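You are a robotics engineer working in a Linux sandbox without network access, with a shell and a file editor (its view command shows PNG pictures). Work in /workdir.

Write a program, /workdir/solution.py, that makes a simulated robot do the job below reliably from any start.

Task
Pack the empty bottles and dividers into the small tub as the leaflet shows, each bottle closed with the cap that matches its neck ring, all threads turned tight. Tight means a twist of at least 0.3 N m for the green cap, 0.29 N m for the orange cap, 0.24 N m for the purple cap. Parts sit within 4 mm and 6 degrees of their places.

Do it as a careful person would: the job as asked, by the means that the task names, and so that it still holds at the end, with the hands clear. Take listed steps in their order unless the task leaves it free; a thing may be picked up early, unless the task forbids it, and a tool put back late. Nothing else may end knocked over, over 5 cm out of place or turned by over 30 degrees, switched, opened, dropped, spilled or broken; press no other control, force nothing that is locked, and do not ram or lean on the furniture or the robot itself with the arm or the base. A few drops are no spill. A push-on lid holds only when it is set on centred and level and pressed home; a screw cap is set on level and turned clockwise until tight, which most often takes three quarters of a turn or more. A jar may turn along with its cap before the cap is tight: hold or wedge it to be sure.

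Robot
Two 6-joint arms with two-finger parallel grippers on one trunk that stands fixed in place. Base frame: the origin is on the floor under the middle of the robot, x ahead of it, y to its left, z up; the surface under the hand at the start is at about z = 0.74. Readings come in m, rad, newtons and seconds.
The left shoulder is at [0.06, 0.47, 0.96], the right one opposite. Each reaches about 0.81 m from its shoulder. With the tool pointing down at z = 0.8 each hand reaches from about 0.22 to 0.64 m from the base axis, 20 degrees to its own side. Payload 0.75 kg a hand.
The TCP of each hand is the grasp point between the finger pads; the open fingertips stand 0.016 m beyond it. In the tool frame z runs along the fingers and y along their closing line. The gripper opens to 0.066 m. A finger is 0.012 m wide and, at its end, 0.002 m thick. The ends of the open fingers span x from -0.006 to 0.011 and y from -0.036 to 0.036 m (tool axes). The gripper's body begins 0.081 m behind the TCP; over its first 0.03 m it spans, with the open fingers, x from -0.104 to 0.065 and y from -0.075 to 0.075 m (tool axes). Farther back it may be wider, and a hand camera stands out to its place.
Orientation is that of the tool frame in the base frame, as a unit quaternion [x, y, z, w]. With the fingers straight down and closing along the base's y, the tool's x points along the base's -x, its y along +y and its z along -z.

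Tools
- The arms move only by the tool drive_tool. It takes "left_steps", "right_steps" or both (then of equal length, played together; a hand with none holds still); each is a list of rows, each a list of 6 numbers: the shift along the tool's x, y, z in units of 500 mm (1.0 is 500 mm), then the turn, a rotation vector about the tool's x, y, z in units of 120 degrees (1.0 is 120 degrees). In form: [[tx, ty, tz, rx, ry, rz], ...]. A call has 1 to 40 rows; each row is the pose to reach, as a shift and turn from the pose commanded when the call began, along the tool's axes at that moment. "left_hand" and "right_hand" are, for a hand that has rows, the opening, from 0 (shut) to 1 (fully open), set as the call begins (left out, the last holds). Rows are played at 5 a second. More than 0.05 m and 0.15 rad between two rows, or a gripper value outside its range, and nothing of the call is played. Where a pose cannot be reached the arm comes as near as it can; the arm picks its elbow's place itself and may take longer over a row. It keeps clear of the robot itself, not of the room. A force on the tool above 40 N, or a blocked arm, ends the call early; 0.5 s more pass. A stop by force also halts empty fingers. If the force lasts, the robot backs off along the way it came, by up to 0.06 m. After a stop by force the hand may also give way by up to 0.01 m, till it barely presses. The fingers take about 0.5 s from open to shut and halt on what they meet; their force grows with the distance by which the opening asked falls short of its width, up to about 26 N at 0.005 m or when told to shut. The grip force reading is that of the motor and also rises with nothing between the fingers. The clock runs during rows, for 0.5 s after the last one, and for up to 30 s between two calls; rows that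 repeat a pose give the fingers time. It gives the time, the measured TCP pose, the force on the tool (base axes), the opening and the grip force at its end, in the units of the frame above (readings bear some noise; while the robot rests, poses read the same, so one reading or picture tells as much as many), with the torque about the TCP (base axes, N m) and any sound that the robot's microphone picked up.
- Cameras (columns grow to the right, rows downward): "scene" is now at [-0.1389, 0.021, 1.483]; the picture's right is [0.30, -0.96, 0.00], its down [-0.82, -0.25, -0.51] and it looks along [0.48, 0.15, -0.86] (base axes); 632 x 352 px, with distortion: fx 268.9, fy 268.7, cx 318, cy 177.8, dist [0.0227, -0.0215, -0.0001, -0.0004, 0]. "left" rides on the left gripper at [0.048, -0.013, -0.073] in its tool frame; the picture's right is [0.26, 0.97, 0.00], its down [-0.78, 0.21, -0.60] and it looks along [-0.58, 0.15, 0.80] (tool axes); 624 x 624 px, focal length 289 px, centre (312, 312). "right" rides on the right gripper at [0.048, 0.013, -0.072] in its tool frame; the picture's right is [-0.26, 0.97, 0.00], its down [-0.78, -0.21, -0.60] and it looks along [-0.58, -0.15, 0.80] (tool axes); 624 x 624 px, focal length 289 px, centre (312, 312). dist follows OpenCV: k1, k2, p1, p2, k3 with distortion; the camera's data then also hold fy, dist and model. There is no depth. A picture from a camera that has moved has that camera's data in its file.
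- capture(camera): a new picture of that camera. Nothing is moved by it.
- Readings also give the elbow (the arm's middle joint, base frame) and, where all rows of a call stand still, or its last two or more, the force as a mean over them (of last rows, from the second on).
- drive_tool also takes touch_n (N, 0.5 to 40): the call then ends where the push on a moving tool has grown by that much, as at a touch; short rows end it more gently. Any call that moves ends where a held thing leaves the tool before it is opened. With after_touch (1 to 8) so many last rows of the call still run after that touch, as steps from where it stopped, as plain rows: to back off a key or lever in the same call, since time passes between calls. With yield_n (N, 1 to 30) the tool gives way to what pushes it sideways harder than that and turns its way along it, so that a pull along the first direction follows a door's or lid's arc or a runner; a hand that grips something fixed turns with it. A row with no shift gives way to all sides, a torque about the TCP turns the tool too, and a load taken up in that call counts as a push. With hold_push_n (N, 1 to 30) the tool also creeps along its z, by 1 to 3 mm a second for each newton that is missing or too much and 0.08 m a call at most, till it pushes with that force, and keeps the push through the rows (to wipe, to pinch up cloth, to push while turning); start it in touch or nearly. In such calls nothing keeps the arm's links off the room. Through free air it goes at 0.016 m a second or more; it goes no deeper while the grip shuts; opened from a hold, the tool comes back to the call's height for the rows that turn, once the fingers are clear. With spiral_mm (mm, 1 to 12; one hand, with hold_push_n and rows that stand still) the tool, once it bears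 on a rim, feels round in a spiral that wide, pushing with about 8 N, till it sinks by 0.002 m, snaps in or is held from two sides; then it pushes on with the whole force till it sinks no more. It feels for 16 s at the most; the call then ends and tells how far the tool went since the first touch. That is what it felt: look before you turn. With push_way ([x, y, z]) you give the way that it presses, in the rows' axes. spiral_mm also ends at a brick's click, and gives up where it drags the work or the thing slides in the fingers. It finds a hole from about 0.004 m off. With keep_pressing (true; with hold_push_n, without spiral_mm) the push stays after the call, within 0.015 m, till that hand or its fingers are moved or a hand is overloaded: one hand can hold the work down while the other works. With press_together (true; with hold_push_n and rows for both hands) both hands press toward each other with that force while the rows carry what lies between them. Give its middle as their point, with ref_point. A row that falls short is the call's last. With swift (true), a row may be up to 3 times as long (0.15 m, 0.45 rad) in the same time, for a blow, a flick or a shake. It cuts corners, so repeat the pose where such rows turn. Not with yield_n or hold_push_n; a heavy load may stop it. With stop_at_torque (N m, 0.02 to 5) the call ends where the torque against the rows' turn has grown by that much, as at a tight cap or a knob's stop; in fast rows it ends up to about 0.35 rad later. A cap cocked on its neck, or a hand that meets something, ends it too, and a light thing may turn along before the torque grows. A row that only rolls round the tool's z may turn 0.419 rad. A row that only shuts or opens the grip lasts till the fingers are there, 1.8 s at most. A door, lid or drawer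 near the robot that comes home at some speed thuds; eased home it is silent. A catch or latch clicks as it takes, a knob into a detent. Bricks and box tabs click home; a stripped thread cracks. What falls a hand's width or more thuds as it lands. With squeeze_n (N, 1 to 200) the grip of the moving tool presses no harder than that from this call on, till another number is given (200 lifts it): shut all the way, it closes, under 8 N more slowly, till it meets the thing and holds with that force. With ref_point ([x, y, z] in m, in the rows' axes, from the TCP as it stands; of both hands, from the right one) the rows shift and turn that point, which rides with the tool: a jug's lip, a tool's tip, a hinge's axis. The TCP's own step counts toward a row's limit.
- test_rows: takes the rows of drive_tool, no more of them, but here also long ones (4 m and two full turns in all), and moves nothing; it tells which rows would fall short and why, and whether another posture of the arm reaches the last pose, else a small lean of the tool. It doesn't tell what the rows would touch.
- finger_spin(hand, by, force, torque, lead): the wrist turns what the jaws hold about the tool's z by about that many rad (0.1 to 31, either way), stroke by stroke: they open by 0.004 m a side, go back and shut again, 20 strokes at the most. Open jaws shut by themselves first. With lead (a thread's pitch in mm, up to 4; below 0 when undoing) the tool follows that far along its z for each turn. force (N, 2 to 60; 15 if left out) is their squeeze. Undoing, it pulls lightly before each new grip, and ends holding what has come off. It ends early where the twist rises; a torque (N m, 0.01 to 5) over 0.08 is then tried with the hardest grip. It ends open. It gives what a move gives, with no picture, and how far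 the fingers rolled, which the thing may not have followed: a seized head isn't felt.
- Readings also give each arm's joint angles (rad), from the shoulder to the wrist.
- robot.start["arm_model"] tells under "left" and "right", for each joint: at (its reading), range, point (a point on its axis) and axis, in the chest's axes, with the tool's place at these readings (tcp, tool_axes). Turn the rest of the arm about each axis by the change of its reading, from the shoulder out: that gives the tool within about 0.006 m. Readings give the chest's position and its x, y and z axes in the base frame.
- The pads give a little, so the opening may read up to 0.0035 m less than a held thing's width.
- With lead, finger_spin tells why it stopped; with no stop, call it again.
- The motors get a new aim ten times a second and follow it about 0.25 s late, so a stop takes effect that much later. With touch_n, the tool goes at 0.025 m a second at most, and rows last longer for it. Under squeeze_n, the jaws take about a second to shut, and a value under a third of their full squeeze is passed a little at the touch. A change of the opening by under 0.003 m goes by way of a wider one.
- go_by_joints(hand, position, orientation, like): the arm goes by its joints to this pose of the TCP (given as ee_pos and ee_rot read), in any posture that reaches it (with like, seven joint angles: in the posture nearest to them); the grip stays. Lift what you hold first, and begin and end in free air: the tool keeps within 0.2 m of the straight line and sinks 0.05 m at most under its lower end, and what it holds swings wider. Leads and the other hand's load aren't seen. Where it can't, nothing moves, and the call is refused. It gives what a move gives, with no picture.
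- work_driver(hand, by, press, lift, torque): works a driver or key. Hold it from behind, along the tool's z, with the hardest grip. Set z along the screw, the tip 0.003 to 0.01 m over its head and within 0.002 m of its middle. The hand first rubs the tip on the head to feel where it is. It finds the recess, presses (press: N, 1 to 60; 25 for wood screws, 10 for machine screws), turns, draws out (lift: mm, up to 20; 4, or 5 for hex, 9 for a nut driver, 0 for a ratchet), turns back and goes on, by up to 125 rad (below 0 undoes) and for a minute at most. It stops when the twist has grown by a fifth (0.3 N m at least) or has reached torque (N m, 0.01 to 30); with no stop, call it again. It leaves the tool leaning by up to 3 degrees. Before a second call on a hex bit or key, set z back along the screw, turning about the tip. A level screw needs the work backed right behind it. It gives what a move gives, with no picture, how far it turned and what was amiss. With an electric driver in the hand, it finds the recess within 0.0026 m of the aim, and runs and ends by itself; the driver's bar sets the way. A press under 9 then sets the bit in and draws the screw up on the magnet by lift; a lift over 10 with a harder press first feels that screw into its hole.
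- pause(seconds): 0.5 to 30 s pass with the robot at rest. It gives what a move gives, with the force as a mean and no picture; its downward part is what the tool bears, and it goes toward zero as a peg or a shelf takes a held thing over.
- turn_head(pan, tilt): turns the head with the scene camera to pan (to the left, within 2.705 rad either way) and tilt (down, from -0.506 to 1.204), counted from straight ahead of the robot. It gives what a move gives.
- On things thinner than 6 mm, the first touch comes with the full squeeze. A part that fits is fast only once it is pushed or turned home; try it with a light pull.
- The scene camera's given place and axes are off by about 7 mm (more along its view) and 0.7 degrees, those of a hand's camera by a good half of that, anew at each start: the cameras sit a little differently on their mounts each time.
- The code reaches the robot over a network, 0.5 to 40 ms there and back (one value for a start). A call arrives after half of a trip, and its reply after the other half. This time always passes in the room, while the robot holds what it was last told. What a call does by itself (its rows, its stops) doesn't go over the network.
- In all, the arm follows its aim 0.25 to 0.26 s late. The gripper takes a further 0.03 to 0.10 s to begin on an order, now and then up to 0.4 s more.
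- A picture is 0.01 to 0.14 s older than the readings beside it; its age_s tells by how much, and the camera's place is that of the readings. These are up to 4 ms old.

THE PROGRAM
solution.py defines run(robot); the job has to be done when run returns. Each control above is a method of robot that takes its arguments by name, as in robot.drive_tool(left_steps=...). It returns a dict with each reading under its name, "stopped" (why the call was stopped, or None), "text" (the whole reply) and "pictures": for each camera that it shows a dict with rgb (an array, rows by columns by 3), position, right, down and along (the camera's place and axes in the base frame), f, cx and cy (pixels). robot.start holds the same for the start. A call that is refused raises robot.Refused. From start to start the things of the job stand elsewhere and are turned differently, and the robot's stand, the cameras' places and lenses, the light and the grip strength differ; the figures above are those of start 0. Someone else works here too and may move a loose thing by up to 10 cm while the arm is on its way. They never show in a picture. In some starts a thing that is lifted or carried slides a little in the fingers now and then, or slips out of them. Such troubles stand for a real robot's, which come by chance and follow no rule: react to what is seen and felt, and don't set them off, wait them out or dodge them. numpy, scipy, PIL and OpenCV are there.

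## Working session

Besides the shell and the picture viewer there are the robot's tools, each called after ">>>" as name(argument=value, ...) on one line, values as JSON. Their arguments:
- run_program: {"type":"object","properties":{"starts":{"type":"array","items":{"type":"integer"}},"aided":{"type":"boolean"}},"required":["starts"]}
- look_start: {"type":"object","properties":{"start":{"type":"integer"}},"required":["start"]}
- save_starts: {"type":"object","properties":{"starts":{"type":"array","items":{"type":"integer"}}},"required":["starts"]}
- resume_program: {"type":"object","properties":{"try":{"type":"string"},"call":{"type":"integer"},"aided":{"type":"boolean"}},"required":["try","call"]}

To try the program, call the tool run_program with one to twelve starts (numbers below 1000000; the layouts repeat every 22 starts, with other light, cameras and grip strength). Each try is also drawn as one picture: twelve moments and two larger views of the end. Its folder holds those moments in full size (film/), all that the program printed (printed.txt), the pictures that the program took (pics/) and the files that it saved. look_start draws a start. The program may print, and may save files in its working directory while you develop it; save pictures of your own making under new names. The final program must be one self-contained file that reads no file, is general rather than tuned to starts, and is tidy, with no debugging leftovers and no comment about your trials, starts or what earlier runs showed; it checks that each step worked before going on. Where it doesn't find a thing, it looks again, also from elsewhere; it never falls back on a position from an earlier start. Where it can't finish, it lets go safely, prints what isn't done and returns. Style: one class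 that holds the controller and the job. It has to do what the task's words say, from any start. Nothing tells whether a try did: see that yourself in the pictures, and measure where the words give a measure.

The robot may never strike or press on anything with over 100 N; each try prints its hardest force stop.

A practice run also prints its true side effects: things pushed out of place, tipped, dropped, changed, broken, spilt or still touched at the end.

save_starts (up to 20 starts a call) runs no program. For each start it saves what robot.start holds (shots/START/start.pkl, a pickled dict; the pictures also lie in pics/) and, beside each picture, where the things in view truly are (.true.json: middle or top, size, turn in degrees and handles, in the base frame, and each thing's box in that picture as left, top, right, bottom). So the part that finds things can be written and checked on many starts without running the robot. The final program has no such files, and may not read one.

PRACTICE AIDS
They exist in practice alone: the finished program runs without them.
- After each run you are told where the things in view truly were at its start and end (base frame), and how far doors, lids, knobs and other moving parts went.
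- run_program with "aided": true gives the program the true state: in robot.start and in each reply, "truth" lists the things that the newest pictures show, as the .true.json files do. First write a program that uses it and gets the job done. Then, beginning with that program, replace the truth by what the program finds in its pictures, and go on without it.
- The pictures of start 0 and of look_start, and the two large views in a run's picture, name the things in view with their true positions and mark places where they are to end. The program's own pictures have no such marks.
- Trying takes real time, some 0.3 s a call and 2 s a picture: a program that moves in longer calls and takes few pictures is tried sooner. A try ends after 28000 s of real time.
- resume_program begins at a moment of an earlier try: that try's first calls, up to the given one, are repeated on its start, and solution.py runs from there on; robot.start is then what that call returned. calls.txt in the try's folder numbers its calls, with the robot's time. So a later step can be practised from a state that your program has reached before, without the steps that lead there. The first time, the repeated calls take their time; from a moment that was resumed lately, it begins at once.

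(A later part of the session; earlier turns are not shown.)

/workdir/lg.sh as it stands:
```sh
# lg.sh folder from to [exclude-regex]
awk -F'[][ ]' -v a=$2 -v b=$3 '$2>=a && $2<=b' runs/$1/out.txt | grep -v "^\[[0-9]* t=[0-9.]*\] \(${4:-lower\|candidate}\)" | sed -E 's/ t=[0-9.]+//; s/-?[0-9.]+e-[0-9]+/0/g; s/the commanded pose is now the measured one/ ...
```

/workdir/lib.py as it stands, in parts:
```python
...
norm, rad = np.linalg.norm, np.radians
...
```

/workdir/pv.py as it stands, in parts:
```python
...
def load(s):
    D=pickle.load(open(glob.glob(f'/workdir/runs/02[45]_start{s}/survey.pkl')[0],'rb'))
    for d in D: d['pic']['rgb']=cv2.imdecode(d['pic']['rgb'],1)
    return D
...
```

```bash
cd /workdir && bash lg.sh 033_start72 700 745 'lower\|candidate\|tighten' 170 | head -24; echo ...; bash lg.sh 033_start72 795 895 'lower\|candidate\|tighten' 200 | head -50; grep -h 'join\|rack' runs/033_start72/out.txt | head -5 | cut -c1-150
```

```text
[700] checkpoint cap0purple call 700 cpu 54.43 wall 21:21:23
[707] spot tub small k143 0.7889 [-1.9 -0.1 0.0 0.0 0.0 -3.5] | err [-6.2 -2.4 0.0] tilt 0 yaw -0.4475
[711] steered tub small k143 [-0.002079 0.0006011 1.7] [-0.0 1.3 -2.6 5.3 8.4 13.6] | err [0.8 -8.4 0.0] tilt 0 yaw 88.55
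[714] spot tub small k144 0.8544 [-5.7 -6.3 0.0 0.0 0.0 -101.4] | err [-5.3 -1.3 0.0] tilt 0 yaw 0.1432
[714] station [0.3777 0.1817 -2.022] [0.38 0.175 2.688] 227.2 1.568
[716] spot tub small k145 0.7783 [0.1998 0.1341 0 0 0 0.6249] | err [-5.2 -1.6 0.0] tilt 0 yaw 0.179
[720] steered tub small k145 [0.002267 -0.006664 1.568] [0.1 1.0 -2.0 -0.7 2.7 16.2] | err [0.8 13.4 0.0] tilt 0 yaw -83.82
[723] spot tub small k146 0.7995 [-5.1 -9.1 0.0 0.0 0.0 -107.9] | err [-5.6 0.8 0.0] tilt 0 yaw -0.1483
[723] station [0.3714 0.1688 -0.5611] [0.38 0.175 2.688] 9.628 0.1073
[725] spot tub small k147 0.717 [-0.1916 -0.07361 0 0 0 -2.985] | err [-5.8 0.9 0.0] tilt 0 yaw -0.3193
[728] steered tub small k147 [0.008576 0.006161 0.1073] [1.0 1.9 -1.0 -1.8 -0.1 18.8] | err [-6.8 -0.1 0.0] tilt 0 yaw -1.319
[731] spot tub small k148 0.8226 [-5.1 -8.7 0.0 0.0 0.0 -86.5] | err [-6.6 0.5 0.0] tilt 0 yaw -0.1287
[731] station [0.3714 0.1695 -0.5433] [0.38 0.175 2.688] 7.657 0.08951
[733] spot tub small k149 0.789 [0.3091 0.286 0 0 0 -2.889] | err [-6.2 0.6 0.0] tilt 0 yaw -0.2942
[736] steered tub small k149 [0.008648 0.005531 0.08951] [0.4 0.2 -0.8 -4.7 -0.5 0.9] | err [-6.2 0.6 0.0] tilt 0 yaw -0.2942
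[739] spot tub small k150 0.7959 [-6.0 -10.9 0.0 0.0 0.0 -102.4] | err [-7.7 0.9 0.0] tilt 0 yaw -0.03377
[739] station [0.3703 0.1679 -0.5591] [0.38 0.175 2.688] 10.36 0.1053
[741] spot tub small k151 0.793 [0.4326 0.5179 0 0 0 -3.05] | err [-7.1 1.1 0.0] tilt 0 yaw -0.2085
[744] steered tub small k151 [0.009729 0.007064 0.1053] [1.241 1.11 -1.275 -1.943 0.1818 2.566] | err [-6.1 -0.9 0.0] tilt 0 yaw -1.209
...
[795] spot tub small k164 0.3736 [-5.5 -10.5 0.0 0.0 0.0 -140.3] | err [-4.6 3.4 0.0] tilt 0 yaw 3.865
[795] spot tub small k164 0.141 [-4.9 5.1 0.0 0.0 0.0 138.8] | err [2.8 17.2 0.0] tilt 0 yaw 19.86
[795] spot tub small k164 0.8838 [-7.3 -13.4 0.0 -0.0 -0.0 -210.6] | err [-7.5 1.6 0.0] tilt 0 yaw -0.1636
[795] station [0.3685 0.1656 -0.6661] [0.38 0.175 2.688] 29.55 0.2123
[797] spot tub small k165 0.7776 [1.274 0.4535 0 0 0 -0.2248] | err [-6.2 1.2 0.0] tilt 0 yaw -0.1765
[800] steered tub small k165 [0.01149 0.009375 0.2123] [-0.3 0.2 -1.2 -0.9 1.8 5.5] | err [-6.2 -5.8 0.0] tilt 0 yaw -2.177
[803] spot tub small k166 0.8386 [-10.3 -7.7 0.0 0.0 0.0 -167.7] | err [-7.3 1.2 0.0] tilt 0 yaw 0.3812
[803] station [0.3687 0.1722 -0.6217] [0.38 0.175 2.688] 21.46 0.1679
[805] spot tub small k167 0.8445 [1.1 -0.1 0.0 0.0 0.0 -5.6] | err [-6.4 0.5 0.0] tilt 0 yaw 0.05856
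[808] steered tub small k167 [0.0113 0.002818 0.1679] [0.3568 -0.3293 -0.2225 -2.995 -1.453 2.512] | err [-6.4 0.5 0.0] tilt 0 yaw 0.05856
[811] spot tub small k168 0.2992 [-11.6 1.3 0.0 0.0 0.0 -76.7] | err [-3.9 15.6 0.0] tilt 0 yaw 8.282
[811] spot tub small k168 0.141 [-4.8 5.2 0.0 0.0 0.0 124.0] | err [3.9 16.1 0.0] tilt 0 yaw 19.78
[811] spot tub small k168 0.3077 [-4.7 -1.5 0.0 0.0 0.0 -236.4] | err [1.0 10.0 0.0] tilt 0 yaw -0.8657
[811] spot tub small k168 0.103 [4.4 14.1 0.0 0.0 0.0 438.3] | err [16.1 20.0 0.0] tilt 0 yaw 37.79
[811] spot tub small k168 0.3673 [1.0 -12.4 0.0 0.0 0.0 -349.0] | err [1.309 -2.272 0] tilt 0 yaw -7.322
[811] find again tub small table
[824] spot tub small k171 0.4284 [0.1 -4.2 0.0 0.0 0.0 -66.7] | err [4.1 5.5 0.0] tilt 0 yaw 8.854
[828] station [0.3791 0.1705 -0.5261] [0.38 0.175 2.688] 1.912 0.07235
[828] aside cap green [0.3075 -0.3971 0] [0.283 0.02 -1.571] 5.941
[831] spot cap green k172 0.8889 [0.1062 -1.373 0 0 0 0] | err [-9.4 -1.5 0.0] tilt 0
[835] take right cap green width 0.0308 miss [0.1 -0.7 0.4 -1.9 -0.9 5.9]
[838] held cap green k173 0 0 [0.8235] [-0.5351 -0.1577 -0.1121 0 0 0] | err [-8.5 -3.3 -1.0] tilt 0
[843] spot cap green k174 0.8889 [0.04732 2.756 0 0 0 0] | err [-8.2 -3.0 0.0] tilt 0
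[847] spot cap green k175 0.8889 [-3.3 1.8 0.0 0.0 0.0 0.0] | err [-6.5 0.3 0.0] tilt 0
[856] take left cap green width 0.0301 miss [-1.4 0.7 -0.1 6.7 1.9 -1.5]
[864] spot bottle green k176 0.7015 [0.0 12.0 -4.7 -0.0 0.0 0.0] | err [-8.4 -9.9 0.0] tilt 0 in tub [-75.2 -40.6 98.0] true [-68.1 -32.0 98.0]
[867] hold bottle green k176 0.0522 [0.8636 0.245 -0.581 1.094 2.326 1.606] 5.601 0.004889 0.86 | err [-10.4 -9.9 0.0] tilt 0 in tub [-75.2 -40.6 98.0] true [-66.5 -30.7 98.0]
[869] spot bottle green k177 0.4935 [0.0 3.4 -11.2 -0.0 0.0 0.0] | err [-5.2 0.0 0.0] tilt 0 in tub [-76.6 -30.0 98.0] true [-67.3 -31.3 98.0]
[871] spot bottle green k178 0.3722 [0.0 4.7 -11.1 -0.0 0.0 0.0] | err [-7.3 -0.6 0.0] tilt 0 in tub [-77.2 -31.1 98.0] true [-66.5 -30.7 98.0]
[873] spot bottle green k179 0.4354 [0.0 3.6 -11.5 -0.0 0.0 0.0] | err [-6.5 0.2 0.0] tilt 0 in tub [-76.9 -30.0 98.0] true [-66.5 -30.7 98.0]
[875] spot bottle green k180 0.3722 [0.0 4.7 -11.4 -0.0 0.0 0.0] | err [-7.4 -0.4 0.0] tilt 0 in tub [-77.4 -31.0 98.0] true [-66.5 -30.7 98.0]
[877] spot bottle green k181 0.4167 [0.0 4.1 -10.5 -0.0 0.0 0.0] | err [-6.4 -0.9 0.0] tilt 0 in tub [-76.4 -30.9 98.0] true [-66.5 -30.7 98.0]
[879] spot bottle green k182 0.4978 [0.0 4.7 -11.8 -0.0 0.0 0.0] | err [-7.6 -0.1 0.0] tilt 0 in tub [-77.8 -30.8 98.0] true [-66.5 -30.7 98.0]
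[889] held cap green k183 0 0 [0.4444] [-0.1286 0.7944 0.4897 0 0 0] | err [-5.2 -0.1 -0.2] tilt 0
[894] spot cap green k184 0.8889 [0.6577 -0.8132 0 0 0 0] | err [-5.2 -1.3 0.0] tilt 0
[56 t=101.4] rack [0.4 -0.1 4.3] [0.9104 0.9531 0.9711]
[56 t=101.4] rack [0.4 -0.1 4.3] [0.8866 0.9191 0.9468]
[56 t=101.4] join [8.5 6.2 0.0]
[56 t=101.4] rack [0.4 -0.1 4.3] [0.897 0.9343 0.9578]
```

```bash
cd /workdir && cat > st.py <<'E'
import glob,re,sys,numpy as np
num=lambda s:np.array(s.split(),float)
S=[]
for f in sorted(glob.glob('runs/0%s/out.txt'%sys.argv[1])):
    seq=[]; step=None
    for l in open(f):
        B=re.findall(r'\[([^\]]*)\]',l)
        if '] steered' in l: step=num(B[1])
        elif '] station' in l and step is not None:
            p,s=num(B[1]),num(B[2]); c,left=map(float,l.split(']')[-1].split())
            rest=np.r_[s[:2]-p[:2],left]
            seq.append((step,rest,c)); step=None
    print(f.split('/')[1][:11].ljust(11),len(seq),' '.join('%.0f'%c for _,_,c in seq))
    S+=seq
import pickle; pickle.dump(S,open('/tmp/st.pkl','wb'))
E
python3 st.py '3[0-3]_*' | awk '$2>2'; python3 st.py '3[0-3]_*' | awk '{print $2}' | sort -n | uniq -c | tr '\n' ';'; python3 - <<'E'
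import pickle,numpy as np
np.set_printoptions(precision=1,suppress=True,linewidth=200)
S=pickle.load(open('/tmp/st.pkl','rb'))
big=[s for s in S if 1<abs(s[0][2])<1.69]; print('\nbig',len(big))
print('yaw short',np.percentile([s[1][2]*np.sign(s[0][2]) for s in big],[0,5,25,50,75,95,100])*1000)
print('rest mm',np.percentile([np.linalg.norm(s[1][:2]) for s in big],[0,5,25,50,75,95,100])*1000)
for s in [s for s in S if abs(s[0][2])<=1][:45]: print(s[0]*1000,'->',s[1]*1000,'%.0f'%s[2])
E
```

```text
030_start21 4 231 9 5 2
030_start28 11 245 6 6 5 4 3 3 3 3 3 3
030_start29 5 -0 231 8 6 3
030_start30 3 231 7 3
030_start35 11 229 11 7 5 5 5 5 5 5 4 4
030_start37 3 223 4 3
031_start19 4 221 8 71 3
031_start35 16 241 8 6 7 6 8 7 7 7 10 9 9 8 8 5 2
031_start48 5 235 6 5 5 5
031_start58 5 242 3 4 4 3
033_start69 3 241 4 3
033_start72 15 227 10 8 10 9 9 12 8 13 11 30 21 2 10 3
033_start74 7 232 6 8 7 9 7 5
033_start81 10 212 15 19 18 18 17 14 79 15 6
033_start87 6 246 9 8 10 20 4
      4 0;     18 2;      3 3;      2 4;      3 5;      1 6;      1 7;      1 10;      2 11;      1 15;      1 16;
big 33
yaw short [ -9.9  18.6  47.8  82.8 103.  117.1 131.3]
rest mm [ 1.3  2.1  3.5  7.1 11.6 13.6 14. ]
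[  7.3   8.7 103. ] -> [ 6.9  4.8 74.7] 5
[ 6.9  4.8 74.7] -> [ 6.9  4.7 33.5] 2
[12.2  6.7 82.8] -> [12.2  6.8 78.1] 6
[12.2  6.8 78.1] -> [11.7  6.8 76.5] 5
[11.7  6.8 76.5] -> [10.8  6.3 66.4] 4
[10.8  6.3 66.4] -> [10.5  6.1 61.8] 3
[10.5  6.1 61.8] -> [10.7  5.9 60.6] 3
[10.7  5.9 60.6] -> [10.6  5.7 60.8] 3
[10.6  5.7 60.8] -> [10.4  5.9 61.5] 3
[10.4  5.9 61.5] -> [10.7  5.9 59.3] 3
[10.7  5.9 59.3] -> [10.5  6.1 58.6] 3
[ -2.2   1.7 -16.3] -> [ -1.6  -0.8 -10.8] -0
[  8.4   5.4 115.1] -> [ 8.   5.6 87.6] 6
[ 8.   5.6 87.6] -> [ 7.   3.5 64.3] 3
[  7.9   9.  117.2] -> [ 7.   3.  69.7] 3
[ 10.1   7.1 103.2] -> [ 9.3  6.1 77.6] 7
[ 9.3  6.1 77.6] -> [ 8.1  5.  62.6] 5
[ 8.1  5.  62.6] -> [ 8.7  4.6 61.4] 5
[ 8.7  4.6 61.4] -> [ 9.7  4.3 57.6] 5
[ 9.7  4.3 57.6] -> [ 9.2  4.7 59.6] 5
[ 9.2  4.7 59.6] -> [ 8.4  5.  57.5] 5
[ 8.4  5.  57.5] -> [ 8.   5.2 58.1] 5
[ 8.   5.2 58.1] -> [ 8.3  4.9 55.9] 4
[ 8.3  4.9 55.9] -> [ 8.1  5.8 47.9] 4
[ 7.   8.9 64.4] -> [ 7.7  5.4 43.9] 3
[ 10.6   6.1 109.7] -> [  9.8   5.7 446.9] 71
[ 22.7   7.4 593.8] -> [ 8.   2.5 70.8] 3
[ 8.7  7.6 85.3] -> [ 8.5  5.8 74.7] 6
[ 8.5  5.8 74.7] -> [ 8.8  6.  73.7] 7
[ 8.8  6.  73.7] -> [ 8.9  5.9 72.5] 6
[ 8.9  5.9 72.5] -> [ 9.3  7.6 85.6] 8
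[ 9.3  7.6 85.6] -> [ 9.1  5.7 79.2] 7
[ 9.1  5.7 79.2] -> [ 9.   6.  79.7] 7
[ 9.   6.  79.7] -> [ 9.1  6.1 80.7] 7
[ 9.1  6.1 80.7] -> [ 9.9  7.8 96.4] 10
[ 9.9  7.8 96.4] -> [ 9.3  6.5 91.5] 9
[ 9.3  6.5 91.5] -> [ 9.1  6.7 89.6] 9
[ 9.1  6.7 89.6] -> [ 9.3  6.1 87.9] 8
[ 9.3  6.1 87.9] -> [ 9.2  6.4 82.7] 8
[ 9.2  6.4 82.7] -> [ 9.5  4.3 52.5] 5
[ 9.5  4.3 52.5] -> [ 7.7  2.6 28.1] 2
[  8.2   7.9 103.2] -> [ 8.6  6.7 97.3] 5
[ 8.6  6.7 97.3] -> [ 8.8  6.2 95.6] 5
[ 8.8  6.2 95.6] -> [ 8.8  6.3 94.3] 5
[ 10.1   7.1 117.1] -> [ 12.1   4.8 126. ] 4
```

```bash
cd /workdir && cat > st2.py <<'E'
import glob,re,sys,numpy as np
np.set_printoptions(precision=1,suppress=True,linewidth=200)
num=lambda s:np.array(s.split(),float)
for f in sorted(glob.glob('runs/0%s/out.txt'%sys.argv[1])):
    step=None; out=[]
    tr={int(l.split()[0]):l for l in open(f.replace('out.txt','trace.txt'))}
    for l in open(f):
        B=re.findall(r'\[([^\]]*)\]',l)
        if '] steered' in l: step=num(B[1]); c0=int(B[0].split()[0]); q=num(re.findall(r'\[([^\]]*)\]',tr[c0])[2]); h=tr[c0].split()[2]
        elif '] station' in l and step is not None:
            p,s=num(B[1]),num(B[2]); c,left=map(float,l.split(']')[-1].split())
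            if abs(step[2])>1:
                r=s[:2]-p[:2]; a=(p[2]+np.pi/2)%np.pi-np.pi/2
                out.append('%s %5.2f step %s rest %s tub %s yaw %4.0f q6 %4.1f'%(h,step[2],step[:2]*1000,r*1000,np.array([r@[np.cos(a),np.sin(a)],r@[-np.sin(a),np.cos(a)]])*1000,left*1000,q[5]))
            step=None
    if out: print(f.split('/')[1][4:].ljust(8),'y%+.2f'%s[1],out[-1])
E
python3 st2.py '3[0-3]_*'
```

```text
start18  y-0.18 r  1.54 step [0.8 2.7] rest [2.5 0.7] tub [ 2.5 -0.6] yaw   16 q6 -2.3
start20  y-0.17 r  1.51 step [5.7 5.8] rest [-4.4 -3.1] tub [-5.3 -1.1] yaw   44 q6 -2.2
start21  y+0.19 l  1.62 step [  5.4 -10.9] rest [7.3 8.7] tub [ 2.2 11.1] yaw  103 q6  2.8
start22  y-0.17 r  1.62 step [1.8 5.5] rest [-2.2 -3.1] tub [-3.2 -2. ] yaw   58 q6 -2.2
start28  y+0.17 l  1.52 step [ 1.4 -7.9] rest [12.3  6.7] tub [ 7.1 12. ] yaw   83 q6  2.8
start29  y+0.17 l  1.57 step [ 2.7 -8.4] rest [8.4 5.4] tub [4.2 9.1] yaw  115 q6  2.8
start30  y+0.17 l  1.57 step [  4.4 -10.8] rest [7.9 9. ] tub [ 1.8 11.8] yaw  117 q6  2.8
start31  y-0.17 r  1.49 step [2.4 1.5] rest [-1.7  2.7] tub [-0.4  3.2] yaw   34 q6 -2.2
start34  y-0.17 r  1.53 step [4.2 4.7] rest [-4.3 -0.2] tub [-4.   1.5] yaw   49 q6 -2.2
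start35  y+0.17 l  1.56 step [ 1.5 -7.6] rest [10.1  7.1] tub [ 4.8 11.4] yaw  103 q6  2.8
start37  y+0.17 l  1.58 step [ 4.2 -9.1] rest [7.  8.9] tub [ 1.7 11.2] yaw   64 q6  2.8
start19  y+0.17 l  1.65 step [ -4.9 -16.7] rest [10.6  6.1] tub [ 5.7 10.8] yaw  110 q6  2.8
start35  y+0.17 l  1.52 step [  4.5 -11.4] rest [8.7 7.6] tub [ 3.6 11. ] yaw   85 q6  2.8
start45  y-0.20 r  1.54 step [-1.2  4.7] rest [-3.  -2.8] tub [-3.8 -1.4] yaw   62 q6 -2.3
start46  y-0.17 r  1.44 step [5.7 5.9] rest [-3.2 -3.1] tub [-4.2 -1.3] yaw  -10 q6 -2.2
start48  y+0.17 l  1.55 step [ 4.1 -9.3] rest [8.2 7.9] tub [ 2.8 11. ] yaw  103 q6  2.8
start54  y-0.17 r  1.52 step [9.1 2.7] rest [-6.7  1.5] tub [-5.5  4.2] yaw   20 q6 -2.2
start55  y-0.20 r  1.58 step [0.2 2. ] rest [-1.4 -2.8] tub [-2.2 -2.2] yaw   84 q6 -2.2
start58  y+0.18 l  1.59 step [  0.8 -11.1] rest [10.1  7.1] tub [ 4.1 11.7] yaw  117 q6  2.7
start60  y-0.17 r  1.51 step [1.2 1.3] rest [-2.2  0. ] tub [-2.   0.9] yaw   36 q6 -2.2
start61  y-0.17 r  1.56 step [2.5 3. ] rest [-1.8  1.2] tub [-1.1  1.8] yaw   27 q6 -2.2
start66  y-0.17 r  1.46 step [3.6 5.4] rest [-2.2 -2.7] tub [-3.1 -1.6] yaw   38 q6 -2.2
start69  y+0.17 l  1.54 step [  3.1 -12.1] rest [6.8 7.9] tub [ 1.7 10.3] yaw   93 q6  2.8
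start71  y-0.20 r  1.53 step [9.1 1.5] rest [-6.6  2.5] tub [-5.  5.] yaw   87 q6 -2.3
start72  y+0.17 l  1.57 step [ 2.3 -6.7] rest [8.6 6.2] tub [4.  9.8] yaw  107 q6  2.8
start73  y+0.18 l  1.54 step [  5.9 -10.8] rest [7.6 8.8] tub [ 2.  11.5] yaw   84 q6  2.8
start74  y+0.17 l  1.58 step [  1.2 -10.6] rest [9.9 7.8] tub [ 4.4 11.8] yaw   94 q6  2.8
start75  y-0.17 r  1.47 step [3.6 5.8] rest [-3.4  0.6] tub [-2.9  1.9] yaw   48 q6 -2.2
start77  y-0.20 r  1.56 step [0.8 1.8] rest [-0.5 -1.9] tub [-1.1 -1.6] yaw   75 q6 -2.2
start78  y-0.17 r  1.54 step [2.1 0.3] rest [-1.7  3.2] tub [-0.4  3.6] yaw   66 q6 -2.2
start81  y+0.17 l  1.64 step [-0.8 -8.8] rest [12.1  6.9] tub [ 6.3 12.4] yaw  131 q6  2.8
start84  y-0.18 r  1.49 step [-0.1  1.3] rest [-0.9  1. ] tub [-0.4  1.3] yaw   66 q6 -2.3
start87  y+0.19 l  1.56 step [ 1.5 -8.9] rest [9.2 9.8] tub [ 3.5 13. ] yaw   91 q6  2.8
```

```bash
cd /workdir && cat > st3.py <<'E'
import glob,re,sys,numpy as np
np.set_printoptions(precision=1,suppress=True,linewidth=200)
num=lambda s:np.array(s.split(),float)
D=[]
for f in sorted(glob.glob('runs/0%s/out.txt'%sys.argv[1])):
    step=None; out=[]; Ws=[]
    tr={int(l.split()[0]):l for l in open(f.replace('out.txt','trace.txt'))}
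    for l in open(f):
        B=re.findall(r'\[([^\]]*)\]',l)
        if '] steered' in l: step=num(B[1]); c0=int(B[0].split()[0]); q=num(re.findall(r'\[([^\]]*)\]',tr[c0])[2]); h=tr[c0].split()[2]
        elif '] station' in l and step is not None:
            p,s=num(B[1]),num(B[2]); c,left=map(float,l.split(']')[-1].split())
            if abs(step[2])>1:
                if abs(step[2])>1.69: first=None
                r=s[:2]-p[:2]+0.006*step[:2]/max(np.linalg.norm(step[:2]),0.01); a=p[2]
                W=np.array([r@[np.cos(a),np.sin(a)],r@[-np.sin(a),np.cos(a)]])*1000
                out.append('%s q6 %4.1f W %s yaw %4.0f'%(h,q[5],W,left*1000)); Ws.append(W)
            step=None
    if len(out)==2: print(f.split('/')[1][4:].ljust(8),' | '.join(out)); D.append((np.linalg.norm(Ws[1]),np.linalg.norm(Ws[1]-Ws[0])))
print(np.percentile(D,[5,50,95,100],axis=0))
E
python3 st3.py '3[0-3]_*'
```

```text
start18  r q6 -0.8 W [-0.4 -0.8] yaw 1537 | r q6 -2.3 W [-3.7 -0.7] yaw   16
start20  r q6 -0.8 W [ 1.3 -4.2] yaw 1513 | r q6 -2.2 W [ 0.7 -0.7] yaw   44
start21  l q6  1.3 W [5.9 6. ] yaw 1617 | l q6  2.8 W [7.1 7.7] yaw  103
start22  r q6 -0.8 W [ 1.1 -2.1] yaw 1625 | r q6 -2.2 W [ 0.9 -0.6] yaw   58
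start28  l q6  1.3 W [8.7 5.1] yaw 1517 | l q6  2.8 W [10.3  8.4] yaw   83
start29  l q6  1.3 W [-7.2 -5.5] yaw 1571 | l q6  2.8 W [-8.3 -5.7] yaw  115
start30  l q6  1.3 W [-7.2 -6. ] yaw 1574 | l q6  2.8 W [-6.7 -8.4] yaw  117
start31  r q6 -0.7 W [-0.  -2.4] yaw 1493 | r q6 -2.2 W [-1.2 -3.4] yaw   34
start34  r q6 -0.8 W [ 2.2 -2.3] yaw 1532 | r q6 -2.2 W [ 0.6 -3.1] yaw   49
start35  l q6  1.3 W [5.9 2.4] yaw 1565 | l q6  2.8 W [8. 8.] yaw  103
start37  l q6  1.3 W [8.8 8.5] yaw 1585 | l q6  2.8 W [6.5 7.7] yaw   64
start19  l q6  1.2 W [-11.4  -1.9] yaw 1654 | l q6  2.8 W [-7.3 -5. ] yaw  110
start35  l q6  1.3 W [8.1 8.5] yaw 1520 | l q6  2.8 W [8.3 7.3] yaw   85
start45  r q6 -0.8 W [ 4.2 -1.8] yaw 1543 | r q6 -2.3 W [ 3.4 -1.4] yaw   62
start46  r q6 -0.8 W [-0.2 -2.8] yaw 1435 | r q6 -2.2 W [-0.4 -0.3] yaw  -10
start48  l q6  1.3 W [6.9 7.4] yaw 1555 | l q6  2.8 W [7.7 7.7] yaw  103
start54  r q6 -0.7 W [3.4 4. ] yaw 1522 | r q6 -2.2 W [0.2 3.3] yaw   20
start55  r q6 -0.7 W [0.8 0.3] yaw 1578 | r q6 -2.2 W [1.7 1.1] yaw   84
start58  l q6  1.2 W [8.  7.8] yaw 1590 | l q6  2.7 W [7.9 7.1] yaw  117
start60  r q6 -0.8 W [-0.4  0.5] yaw 1508 | r q6 -2.2 W [-1.   1.3] yaw   36
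start61  r q6 -0.7 W [2.  2.2] yaw 1561 | r q6 -2.2 W [1.  2.8] yaw   27
start66  r q6 -0.8 W [ 0.4 -5.1] yaw 1461 | r q6 -2.2 W [-0.2 -0.5] yaw   38
start69  l q6  1.4 W [-8.9 -4.2] yaw 1539 | l q6  2.8 W [-6.  -6.1] yaw   93
start71  r q6 -0.9 W [-4.  -3.7] yaw 1526 | r q6 -2.3 W [-0.3 -3.6] yaw   87
start72  l q6  1.3 W [5.2 3.7] yaw 1568 | l q6  2.8 W [7.3 7.2] yaw  107
start73  l q6  1.3 W [-6.3 -8. ] yaw 1537 | l q6  2.8 W [-7.2 -8.4] yaw   84
start74  l q6  1.3 W [-7.2 -3.8] yaw 1579 | l q6  2.8 W [-8.1 -7.1] yaw   94
start75  r q6 -0.8 W [ 1.3 -6.2] yaw 1472 | r q6 -2.2 W [-0.5 -4.2] yaw   48
start77  r q6 -0.8 W [-0.8 -1.3] yaw 1562 | r q6 -2.2 W [0.3 0.8] yaw   75
start78  r q6 -0.8 W [ 0.6 -1.2] yaw 1539 | r q6 -2.2 W [-0.9 -3.3] yaw   66
start81  l q6  1.2 W [7.5 5.7] yaw 1644 | l q6  2.8 W [8.8 7.8] yaw  131
start84  r q6 -0.8 W [0.4 0.7] yaw 1493 | r q6 -2.3 W [ 0.1 -2. ] yaw   66
start87  l q6  1.3 W [6. 4.] yaw 1565 | l q6  2.8 W [6.8 8.7] yaw   91
[[ 0.7  0.9]
 [ 4.3  2.5]
 [11.5  4.9]
 [13.3  5.9]]
```

```bash
cd /workdir && cat src/c_pictures.py; cat rp.py
```

```text
# ---- Pictures ----
TINTS = {  # hue and its spread in degrees, and the saturation that counts in full
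    'green': (76, 16, 0.3), 'orange': (17, 13, 0.35), 'purple': (276, 22, 0.22), 'blue': (227, 15, 0.35),
    'lime': (110, 65, 0.12), 'peach': (10, 42, 0.16), 'cherry': (325, 28, 0.1)}
LABELS = {'green': ('lime', -0.046, 0.027), 'orange': ('peach', -0.05, 0.026), 'purple': ('cherry', -0.018, 0.034)}
SURVEY = np.array([  # the left tool's place, yaw, pitch and roll for pictures of the whole table in many postures
    [0.49, 0.38, 0.98, -80, 60, 170], [0.31, 0.22, 1.08, -80, 50, 170], [0.45, 0.48, 1.02, -20, 50, 135],
    [0.33, 0.06, 1.02, -10, 20, -90], [0.54, 0.26, 1.06, -80, 40, -135], [0.25, 0.24, 1.00, -90, -30, 0],
    [0.36, 0.30, 1.02, 0, 0, 0], [0.47, 0.26, 1.00, 80, 30, 170], [0.41, 0.20, 1.02, 80, 30, -170],
    [0.34, 0.02, 0.98, 30, 70, -135], [0.46, 0.38, 1.02, 90, -10, 135]])
FINGERTIP = np.array([[8.6, 32.5, 16], [-1.4, 32.5, 16], [-11, 34.7, -15], [15.3, 45, -15]]) / 1000  # corners, when open
SURE = {'tub': 0.4, 'divider': 0.6, 'cap': 0.7, 'bottle': 0.52}  # the share of its edges by which a thing is known
STEP = 0.0005
ACROSS = STEP * np.arange(-36, 37)  # where a picture is sampled across an edge


def camera_pose(picture):
    pose = shift(*picture['position'])
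    pose[:3, :3] = Rotation.from_matrix(np.array([picture[key] for key in ('right', 'down', 'along')]).T).as_matrix()
    return pose


def unit(vectors):
    return vectors / np.maximum(norm(vectors, axis=-1, keepdims=True), 1e-9)


def project(picture, points):
    local = (points - picture.pose[:3, 3]) @ picture.pose[:3, :3]
    return local[..., :2] / np.maximum(local[..., 2:], 1e-3) * picture.focal + picture.centre


def sample(image, pixels):
    """The image at pixels (rows x columns x 2), zero outside of it."""
    return cv2.remap(image, np.clip(pixels, -9, 9999).astype(np.float32), None, cv2.INTER_LINEAR)


def free_of_fingers(picture, lens, opening):
    """A mask of the picture, zero where the hand's own fingers are."""
    view, free = SimpleNamespace(pose=lens, focal=picture.focal, centre=picture.centre), np.zeros(picture.rgb.shape[:2], np.uint8)
    free[2:-2, 2:-2] = 1
    finger = np.vstack([hand_balls(opening)[:45, :3], [0.028, opening / 2 + 0.045, -0.04]])
    for side in (1, -1):
        pixels = project(view, finger[finger[:, 2] > -0.06] * [1, side, 1])
        cv2.fillConvexPoly(free, cv2.convexHull(np.clip(pixels, -9999, 9999).astype(np.int32)), 0)
    return cv2.erode(free, np.ones((9, 9)))


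def colours_at(picture, points):
    return sample(picture.rgb, project(picture, points)).astype(np.float32) * picture.gain


def chroma(colours):
    """Hue and saturation as one complex number."""
    red, green, blue = np.moveaxis(colours, -1, 0)
    return (red - (green + blue) / 2 + 0.866j * (green - blue)) / ((red + green + blue) / 3 + 10)


def tint(chromas, name):
    """How much of the named colour there is, from 0 to 1."""
    hue, spread, full = TINTS[name]
    strength = abs(chromas) + 1e-6
    off = (1 - (chromas * complex(np.exp(-1j * rad(hue)))).real / strength) / float(1 - np.cos(rad(spread)))
    return np.minimum(strength / full, 1) * np.exp(-np.minimum(off * off, 20))


def hidden(eye, points, solids):
    """Which of the points lie behind one of the solids, taken as boxes."""
    behind = np.zeros(len(points), bool)
    for to_local, half, radius in solids:
        start, size = carry(to_local, eye[None]), half + [0.9 * radius, 0.9 * radius, 0]
        ends = (np.array([-size, size])[:, None] - start) / (carry(to_local, points) - start + 1e-9)
        behind |= np.maximum(ends.min(0).max(1), 0) < np.minimum(ends.max(0).min(1), 0.985)
    return behind


def cap_place(picture, ray):
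    """Where a cap lies that is seen along this ray (in the camera's frame)."""
    way = picture.pose[:3, :3] @ ray
    return picture.pose[:3, 3] + way * (picture.pose[2, 3] - TABLE - CAP_HEIGHT / 2) / max(-way[2], 0.01)


def cap_blobs(picture):
    """Colour and ray of all that looks like a cap on the table."""
    colours = cv2.blur(picture.rgb, (3, 3)).astype(np.float32) * picture.gain
    chromas, blobs = chroma(colours), []
    for colour in COLUMNS:
        mask = cv2.morphologyEx((tint(chromas, colour) > 0.55).astype(np.uint8), cv2.MORPH_OPEN, np.ones((3, 3)))
        count, labels, stats, centres = cv2.connectedComponentsWithStats(mask)
        for k in np.flatnonzero(stats[1:, 4] > 120) + 1:
            ray = unit(np.r_[(centres[k] - picture.centre) / picture.focal, 1])
            way, distance = picture.pose[:3, :3] @ ray, norm(cap_place(picture, ray) - picture.pose[:3, 3])
            area = CAP_RADIUS * (-np.pi * CAP_RADIUS * way[2] + 2 * CAP_HEIGHT * norm(way[:2]))
            if distance > 0.6 or not 0.7 < stats[k, 4] * ray[2] ** 3 * (distance / picture.focal) ** 2 / area < 1.35:
                continue
            blob = (labels == k).astype(np.uint8)
            around = (cv2.dilate(blob, np.ones((13, 13))) > cv2.dilate(blob, np.ones((7, 7))))
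            if picture.free[around].all() and np.percentile(abs(chromas[around]), 80) < 0.16:
                blobs.append((colour, ray))
    return blobs


# ---- Outlines ----
def lathe(*profile):
    """Points on circles round the x axis, each given by its x and its radius."""
    angle = np.arange(24) * np.pi / 12
    return np.vstack([np.c_[0 * angle + x, radius * np.cos(angle), radius * np.sin(angle)] for x, radius in profile])


def corners(*half):
    return np.array(list(itertools.product((-1, 1), repeat=3))) * half


def parts_of(thing):
    """What shows of a thing: points, colour, and the width of the band through them (0 for their convex hull)."""
    if thing.kind == 'tub':
        bend = [np.array([x, y]) * (0.094, 0.0615) + 0.006 * np.array([np.cos(angle), np.sin(angle)])
                for quarter, (x, y) in enumerate(((1, 1), (-1, 1), (-1, -1), (1, -1)))
                for angle in (quarter + np.array([0, 0.5, 1])) * np.pi / 2]
        return [(np.c_[bend, np.full(12, 0.088)], None, 0.006)]
    if thing.kind == 'fingers':
        return [(FINGERTIP * [1, side, 1], None, 0) for side in (1, -1)]
    if thing.kind == 'divider':
        return [(corners(DIVIDER_LENGTH[thing.sort] / 2, 0.002, DIVIDER_HEIGHT / 2), 'blue', 0)]
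    if thing.kind == 'cap':
        return [(lathe((-0.0075, CAP_RADIUS), (0.0065, CAP_RADIUS), (0.0075, 0.0145))[:, ::-1], thing.sort, 0)]
    _, low, high = LABELS[thing.sort]
    body = lathe((-0.094, 0.022), (-0.088, 0.027), (0.032, 0.027), (0.045, 0.0245), (0.056, 0.02), (0.065, 0.014))
    neck = [(lathe((0.0805, 0.0135)), thing.sort, 0.003), (lathe((0.082, 0.0125), (0.094, 0.0125)), None, 0)]
    return neck if thing.place == 'tub' else neck + [(body, None, 0), (lathe((low, 0.0273), (high, 0.0273)), None, 0)]


def outline(vertices, eye, band):
    """Points along a band or round a hull as seen from the eye, the way along it and the way out across it."""
    middle = vertices.mean(0)
    if not band:
        local = carry(rod(eye, middle, 0)[0], vertices)
        depth = local[:, 2:] + norm(middle - eye) / 2
        vertices = vertices[cv2.convexHull((local[:, :2] / np.maximum(depth, 0.005)).astype(np.float32), returnPoints=False)[:, 0]]
    sides = np.roll(vertices, -1, 0) - vertices
    ends = np.cumsum(norm(sides, axis=1))
    places = np.linspace(0, ends[-1], int(np.clip(ends[-1] / 0.006, 24, 90)), endpoint=False) + 0.001
    k = np.searchsorted(ends, places)
    along = unit(sides[k])
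    points = vertices[k] + sides[k] - (ends[k] - places)[:, None] * along
    out = unit(np.cross(along, points - eye))
    return points, along, out * np.sign(((points - middle) * out).sum(1))[:, None]


def edge_strength(colours, colour, width):
    """For rows of colours across an edge or a band: how much each sample looks like it, from 0 to 1."""
    def at(values, offset, blur):
        values = ndimage.gaussian_filter1d(values, blur / STEP, axis=1, mode='nearest')
        return values[:, np.clip(np.arange(len(ACROSS)) + round(offset / STEP), 0, len(ACROSS) - 1)]

    light = np.log(colours + 25)
    if width:
        amount = tint(chroma(colours), colour) if colour else 5 * light.mean(-1)
        middle, (inner, outer) = at(amount, 0, width / 4), (at(amount, side * 0.9 * width, width / 4) for side in (-1, 1))
        rise = np.maximum(middle - (inner + outer) / 2 - 0.25 * abs(inner - outer), 0)
        return rise / (rise + 0.4)
    step = norm(at(light, STEP, STEP) - at(light, -STEP, STEP), axis=-1)
    step /= step + 0.15
    if colour is None:
        return 0.6 * step
    amount = tint(chroma(colours), colour)
    return step * np.clip(1.5 * at(amount, -0.0015, STEP) - at(amount, 0.0015, STEP), 0, 1)


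def trace_edges(part, thing, picture, solids):
    """Samples the picture across the edges that it should show of a thing itself or of a part that sits in it."""
    eye, found = (invert(part.pose) @ picture.pose)[:3, 3], []
    for vertices, colour, width in parts_of(part):
        if colour is None and part is not thing:
            continue
        points, along, out = outline(vertices, eye, width)
        world = carry(part.pose, points)
        seen = sample(picture.free, project(picture, world[None]))[0] > 0
        if colour and width:  # the far side of a ring is behind the neck
            seen &= (unit(points * [0, 1, 1]) * unit((eye - points) * [0, 1, 1])).sum(1) > -0.35
        seen[seen] = ~hidden(picture.pose[:3, 3], world[seen], solids + picture.other_arm)
        if seen.any():
            rows = carry(part.pose, points[seen, None] + ACROSS[:, None] * out[seen, None])
            colours = sum(colours_at(picture, rows + offset * (along[seen] @ part.pose[:3, :3].T)[:, None])
                          for offset in (-0.001, 0, 0.001)) / 3
            strength = edge_strength(colours, colour, width) * sample(picture.free, project(picture, rows))
            found.append((points[seen], out[seen], strength, np.full(seen.sum(), colour is not None)))
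    if not found:
        return None
    points, out, strength, tinted = map(np.concatenate, zip(*found))
    seat = invert(thing.pose) @ part.pose
    return SimpleNamespace(thing=thing, picture=picture, points=carry(seat, points), out=out @ seat[:3, :3].T,
                           strength=strength, tinted=tinted, play=0 if part is thing else PLAY[part.kind])


def best_shift(traces, spread, random):
    """The move of the thing, within about this spread, that lays its edges on the strongest ones in the pictures."""
    slopes = np.vstack([np.c_[trace.out, np.cross(trace.points, trace.out)] for trace in traces]) * spread / STEP
    strength = np.vstack([ndimage.uniform_filter1d(trace.strength, 1 + 2 * round(trace.play / STEP))
                          * (1 + 300 * trace.play) for trace in traces])
    leaders, scatter, rows = np.zeros((1, 6)), 1.0, np.arange(len(slopes))
    for blur, count in ((4, 900), (3, 400), (2, 300), (1.5, 200)):
        table = np.pad(ndimage.gaussian_filter1d(strength, blur, axis=1, mode='constant'), ((0, 0), (1, 1)))
        moves = np.vstack([leaders, leaders[random.integers(len(leaders), size=count)] + random.normal(0, scatter, (count, 6))])
        moves *= np.asarray(spread) > 0
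        columns = np.clip(moves @ slopes.T + len(ACROSS) / 2 + 1, 0, len(ACROSS) + 1).astype(int)
        score = table[rows, columns].mean(1) * np.exp(-0.012 * (moves ** 2).sum(1))
        leaders, scatter = moves[np.argsort(-score)[:10]], scatter * 0.4
    return twist(leaders[0] * spread)


def sight_of(trace, reach):
    """Takes the strongest edge near each of the traced points as seen."""
    strength = trace.strength
    k = np.clip((strength * np.exp(-0.5 * (ACROSS / (reach + trace.play)) ** 2)).argmax(1), 2, len(ACROSS) - 3)
    rows = np.arange(len(k))
    k += np.array([strength[rows, k + j] for j in (-1, 0, 1)]).argmax(0) - 1
    before, peak, after = (strength[rows, k + j] for j in (-1, 0, 1))
    offset = ACROSS[k] + STEP * np.clip(0.5 * (after - before) / np.maximum(2 * peak - before - after, 1e-6), -0.5, 0.5)
    to_camera = invert(trace.picture.pose) @ trace.thing.pose
    rays, out = unit(carry(to_camera, trace.points + offset[:, None] * trace.out)), trace.out @ to_camera[:3, :3].T
    trace.planes = unit(out - (out * rays).sum(1, keepdims=True) * rays)
    trace.weights = np.where(peak > 0.15, peak, 0) / (1 + (trace.play / 0.0007) ** 2)
    trace.match = (peak > 0.2) & (abs(offset) < 0.0015 + trace.play)
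    trace.offset = offset  #dev
    return trace


def quality(sights):
    """The share of a thing's edges that were found; the coloured ones count as much as all the others."""
    if not sights:
        return 0.0
    match, tinted, out = (np.concatenate([getattr(sight, key) for sight in sights]) for key in ('match', 'tinted', 'out'))
    if sights[0].thing.kind == 'tub':  # edges along it and across it must both show, and so must the necks in it
        weights = out.T[:2, None] ** 2 * np.array([tinted, ~tinted])
        necks = np.concatenate([np.ones(6)] + [sight.match for sight in sights if sight.play == PLAY['bottle']])
        return float(min(*(weights @ match / (weights.sum(-1) + 3)).max(1), necks.mean()))
    counts = np.array([tinted.sum(), (~tinted).sum()])
    return float(np.average([match[tinted].sum(), match[~tinted].sum()] / (counts + 3), weights=np.minimum(counts, 12)))
# offline replay of recorded fits
import pickle,sys,copy
from pv import *
def records(folder):
    R=[]
    with open(f'/workdir/runs/{folder}/fits.pkl','rb') as f:
        while True:
            try: R.append(pickle.load(f))
            except EOFError: return R
def setup(folder,r,start=0):
    b=Quiet(Replay(start)); b.record=False; b.things=r['things']; b.arm=r['arm']; b.true=r['truth']; b.tub=b.all('tub')[0]
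    for t,p in zip(b.things,r['before']): t.after=t.pose; t.pose=p
    P=[]
    for m in r['pictures']:
        p=SimpleNamespace(**m); p.rgb=cv2.imread(f'/workdir/runs/{folder}/k{p.id:03d}.jpg')[...,::-1].copy(); p.free=(cv2.imread(f'/workdir/runs/{folder}/k{p.id:03d}.png',0)>0).astype(np.uint8); P.append(p)
    return b,[b.things[i] for i in r['index']],P
def snap_cargo(b):
    for t in b.cargo(b.tub):
        s=invert(b.tub.pose)@t.pose
        if getattr(t,'seat',None) is not None: continue
        if t.kind=='divider': t.seat=flat(round(s[0,3]/RIB)*RIB,0,(t.sort=='short')*np.pi/2,0.052)
        else: t.seat=cell(t.sort,np.sign(s[1,3]))@(UPRIGHT if t.kind=='bottle' else shift(z=0.09))
        t.pose=b.tub.pose@t.seat
```

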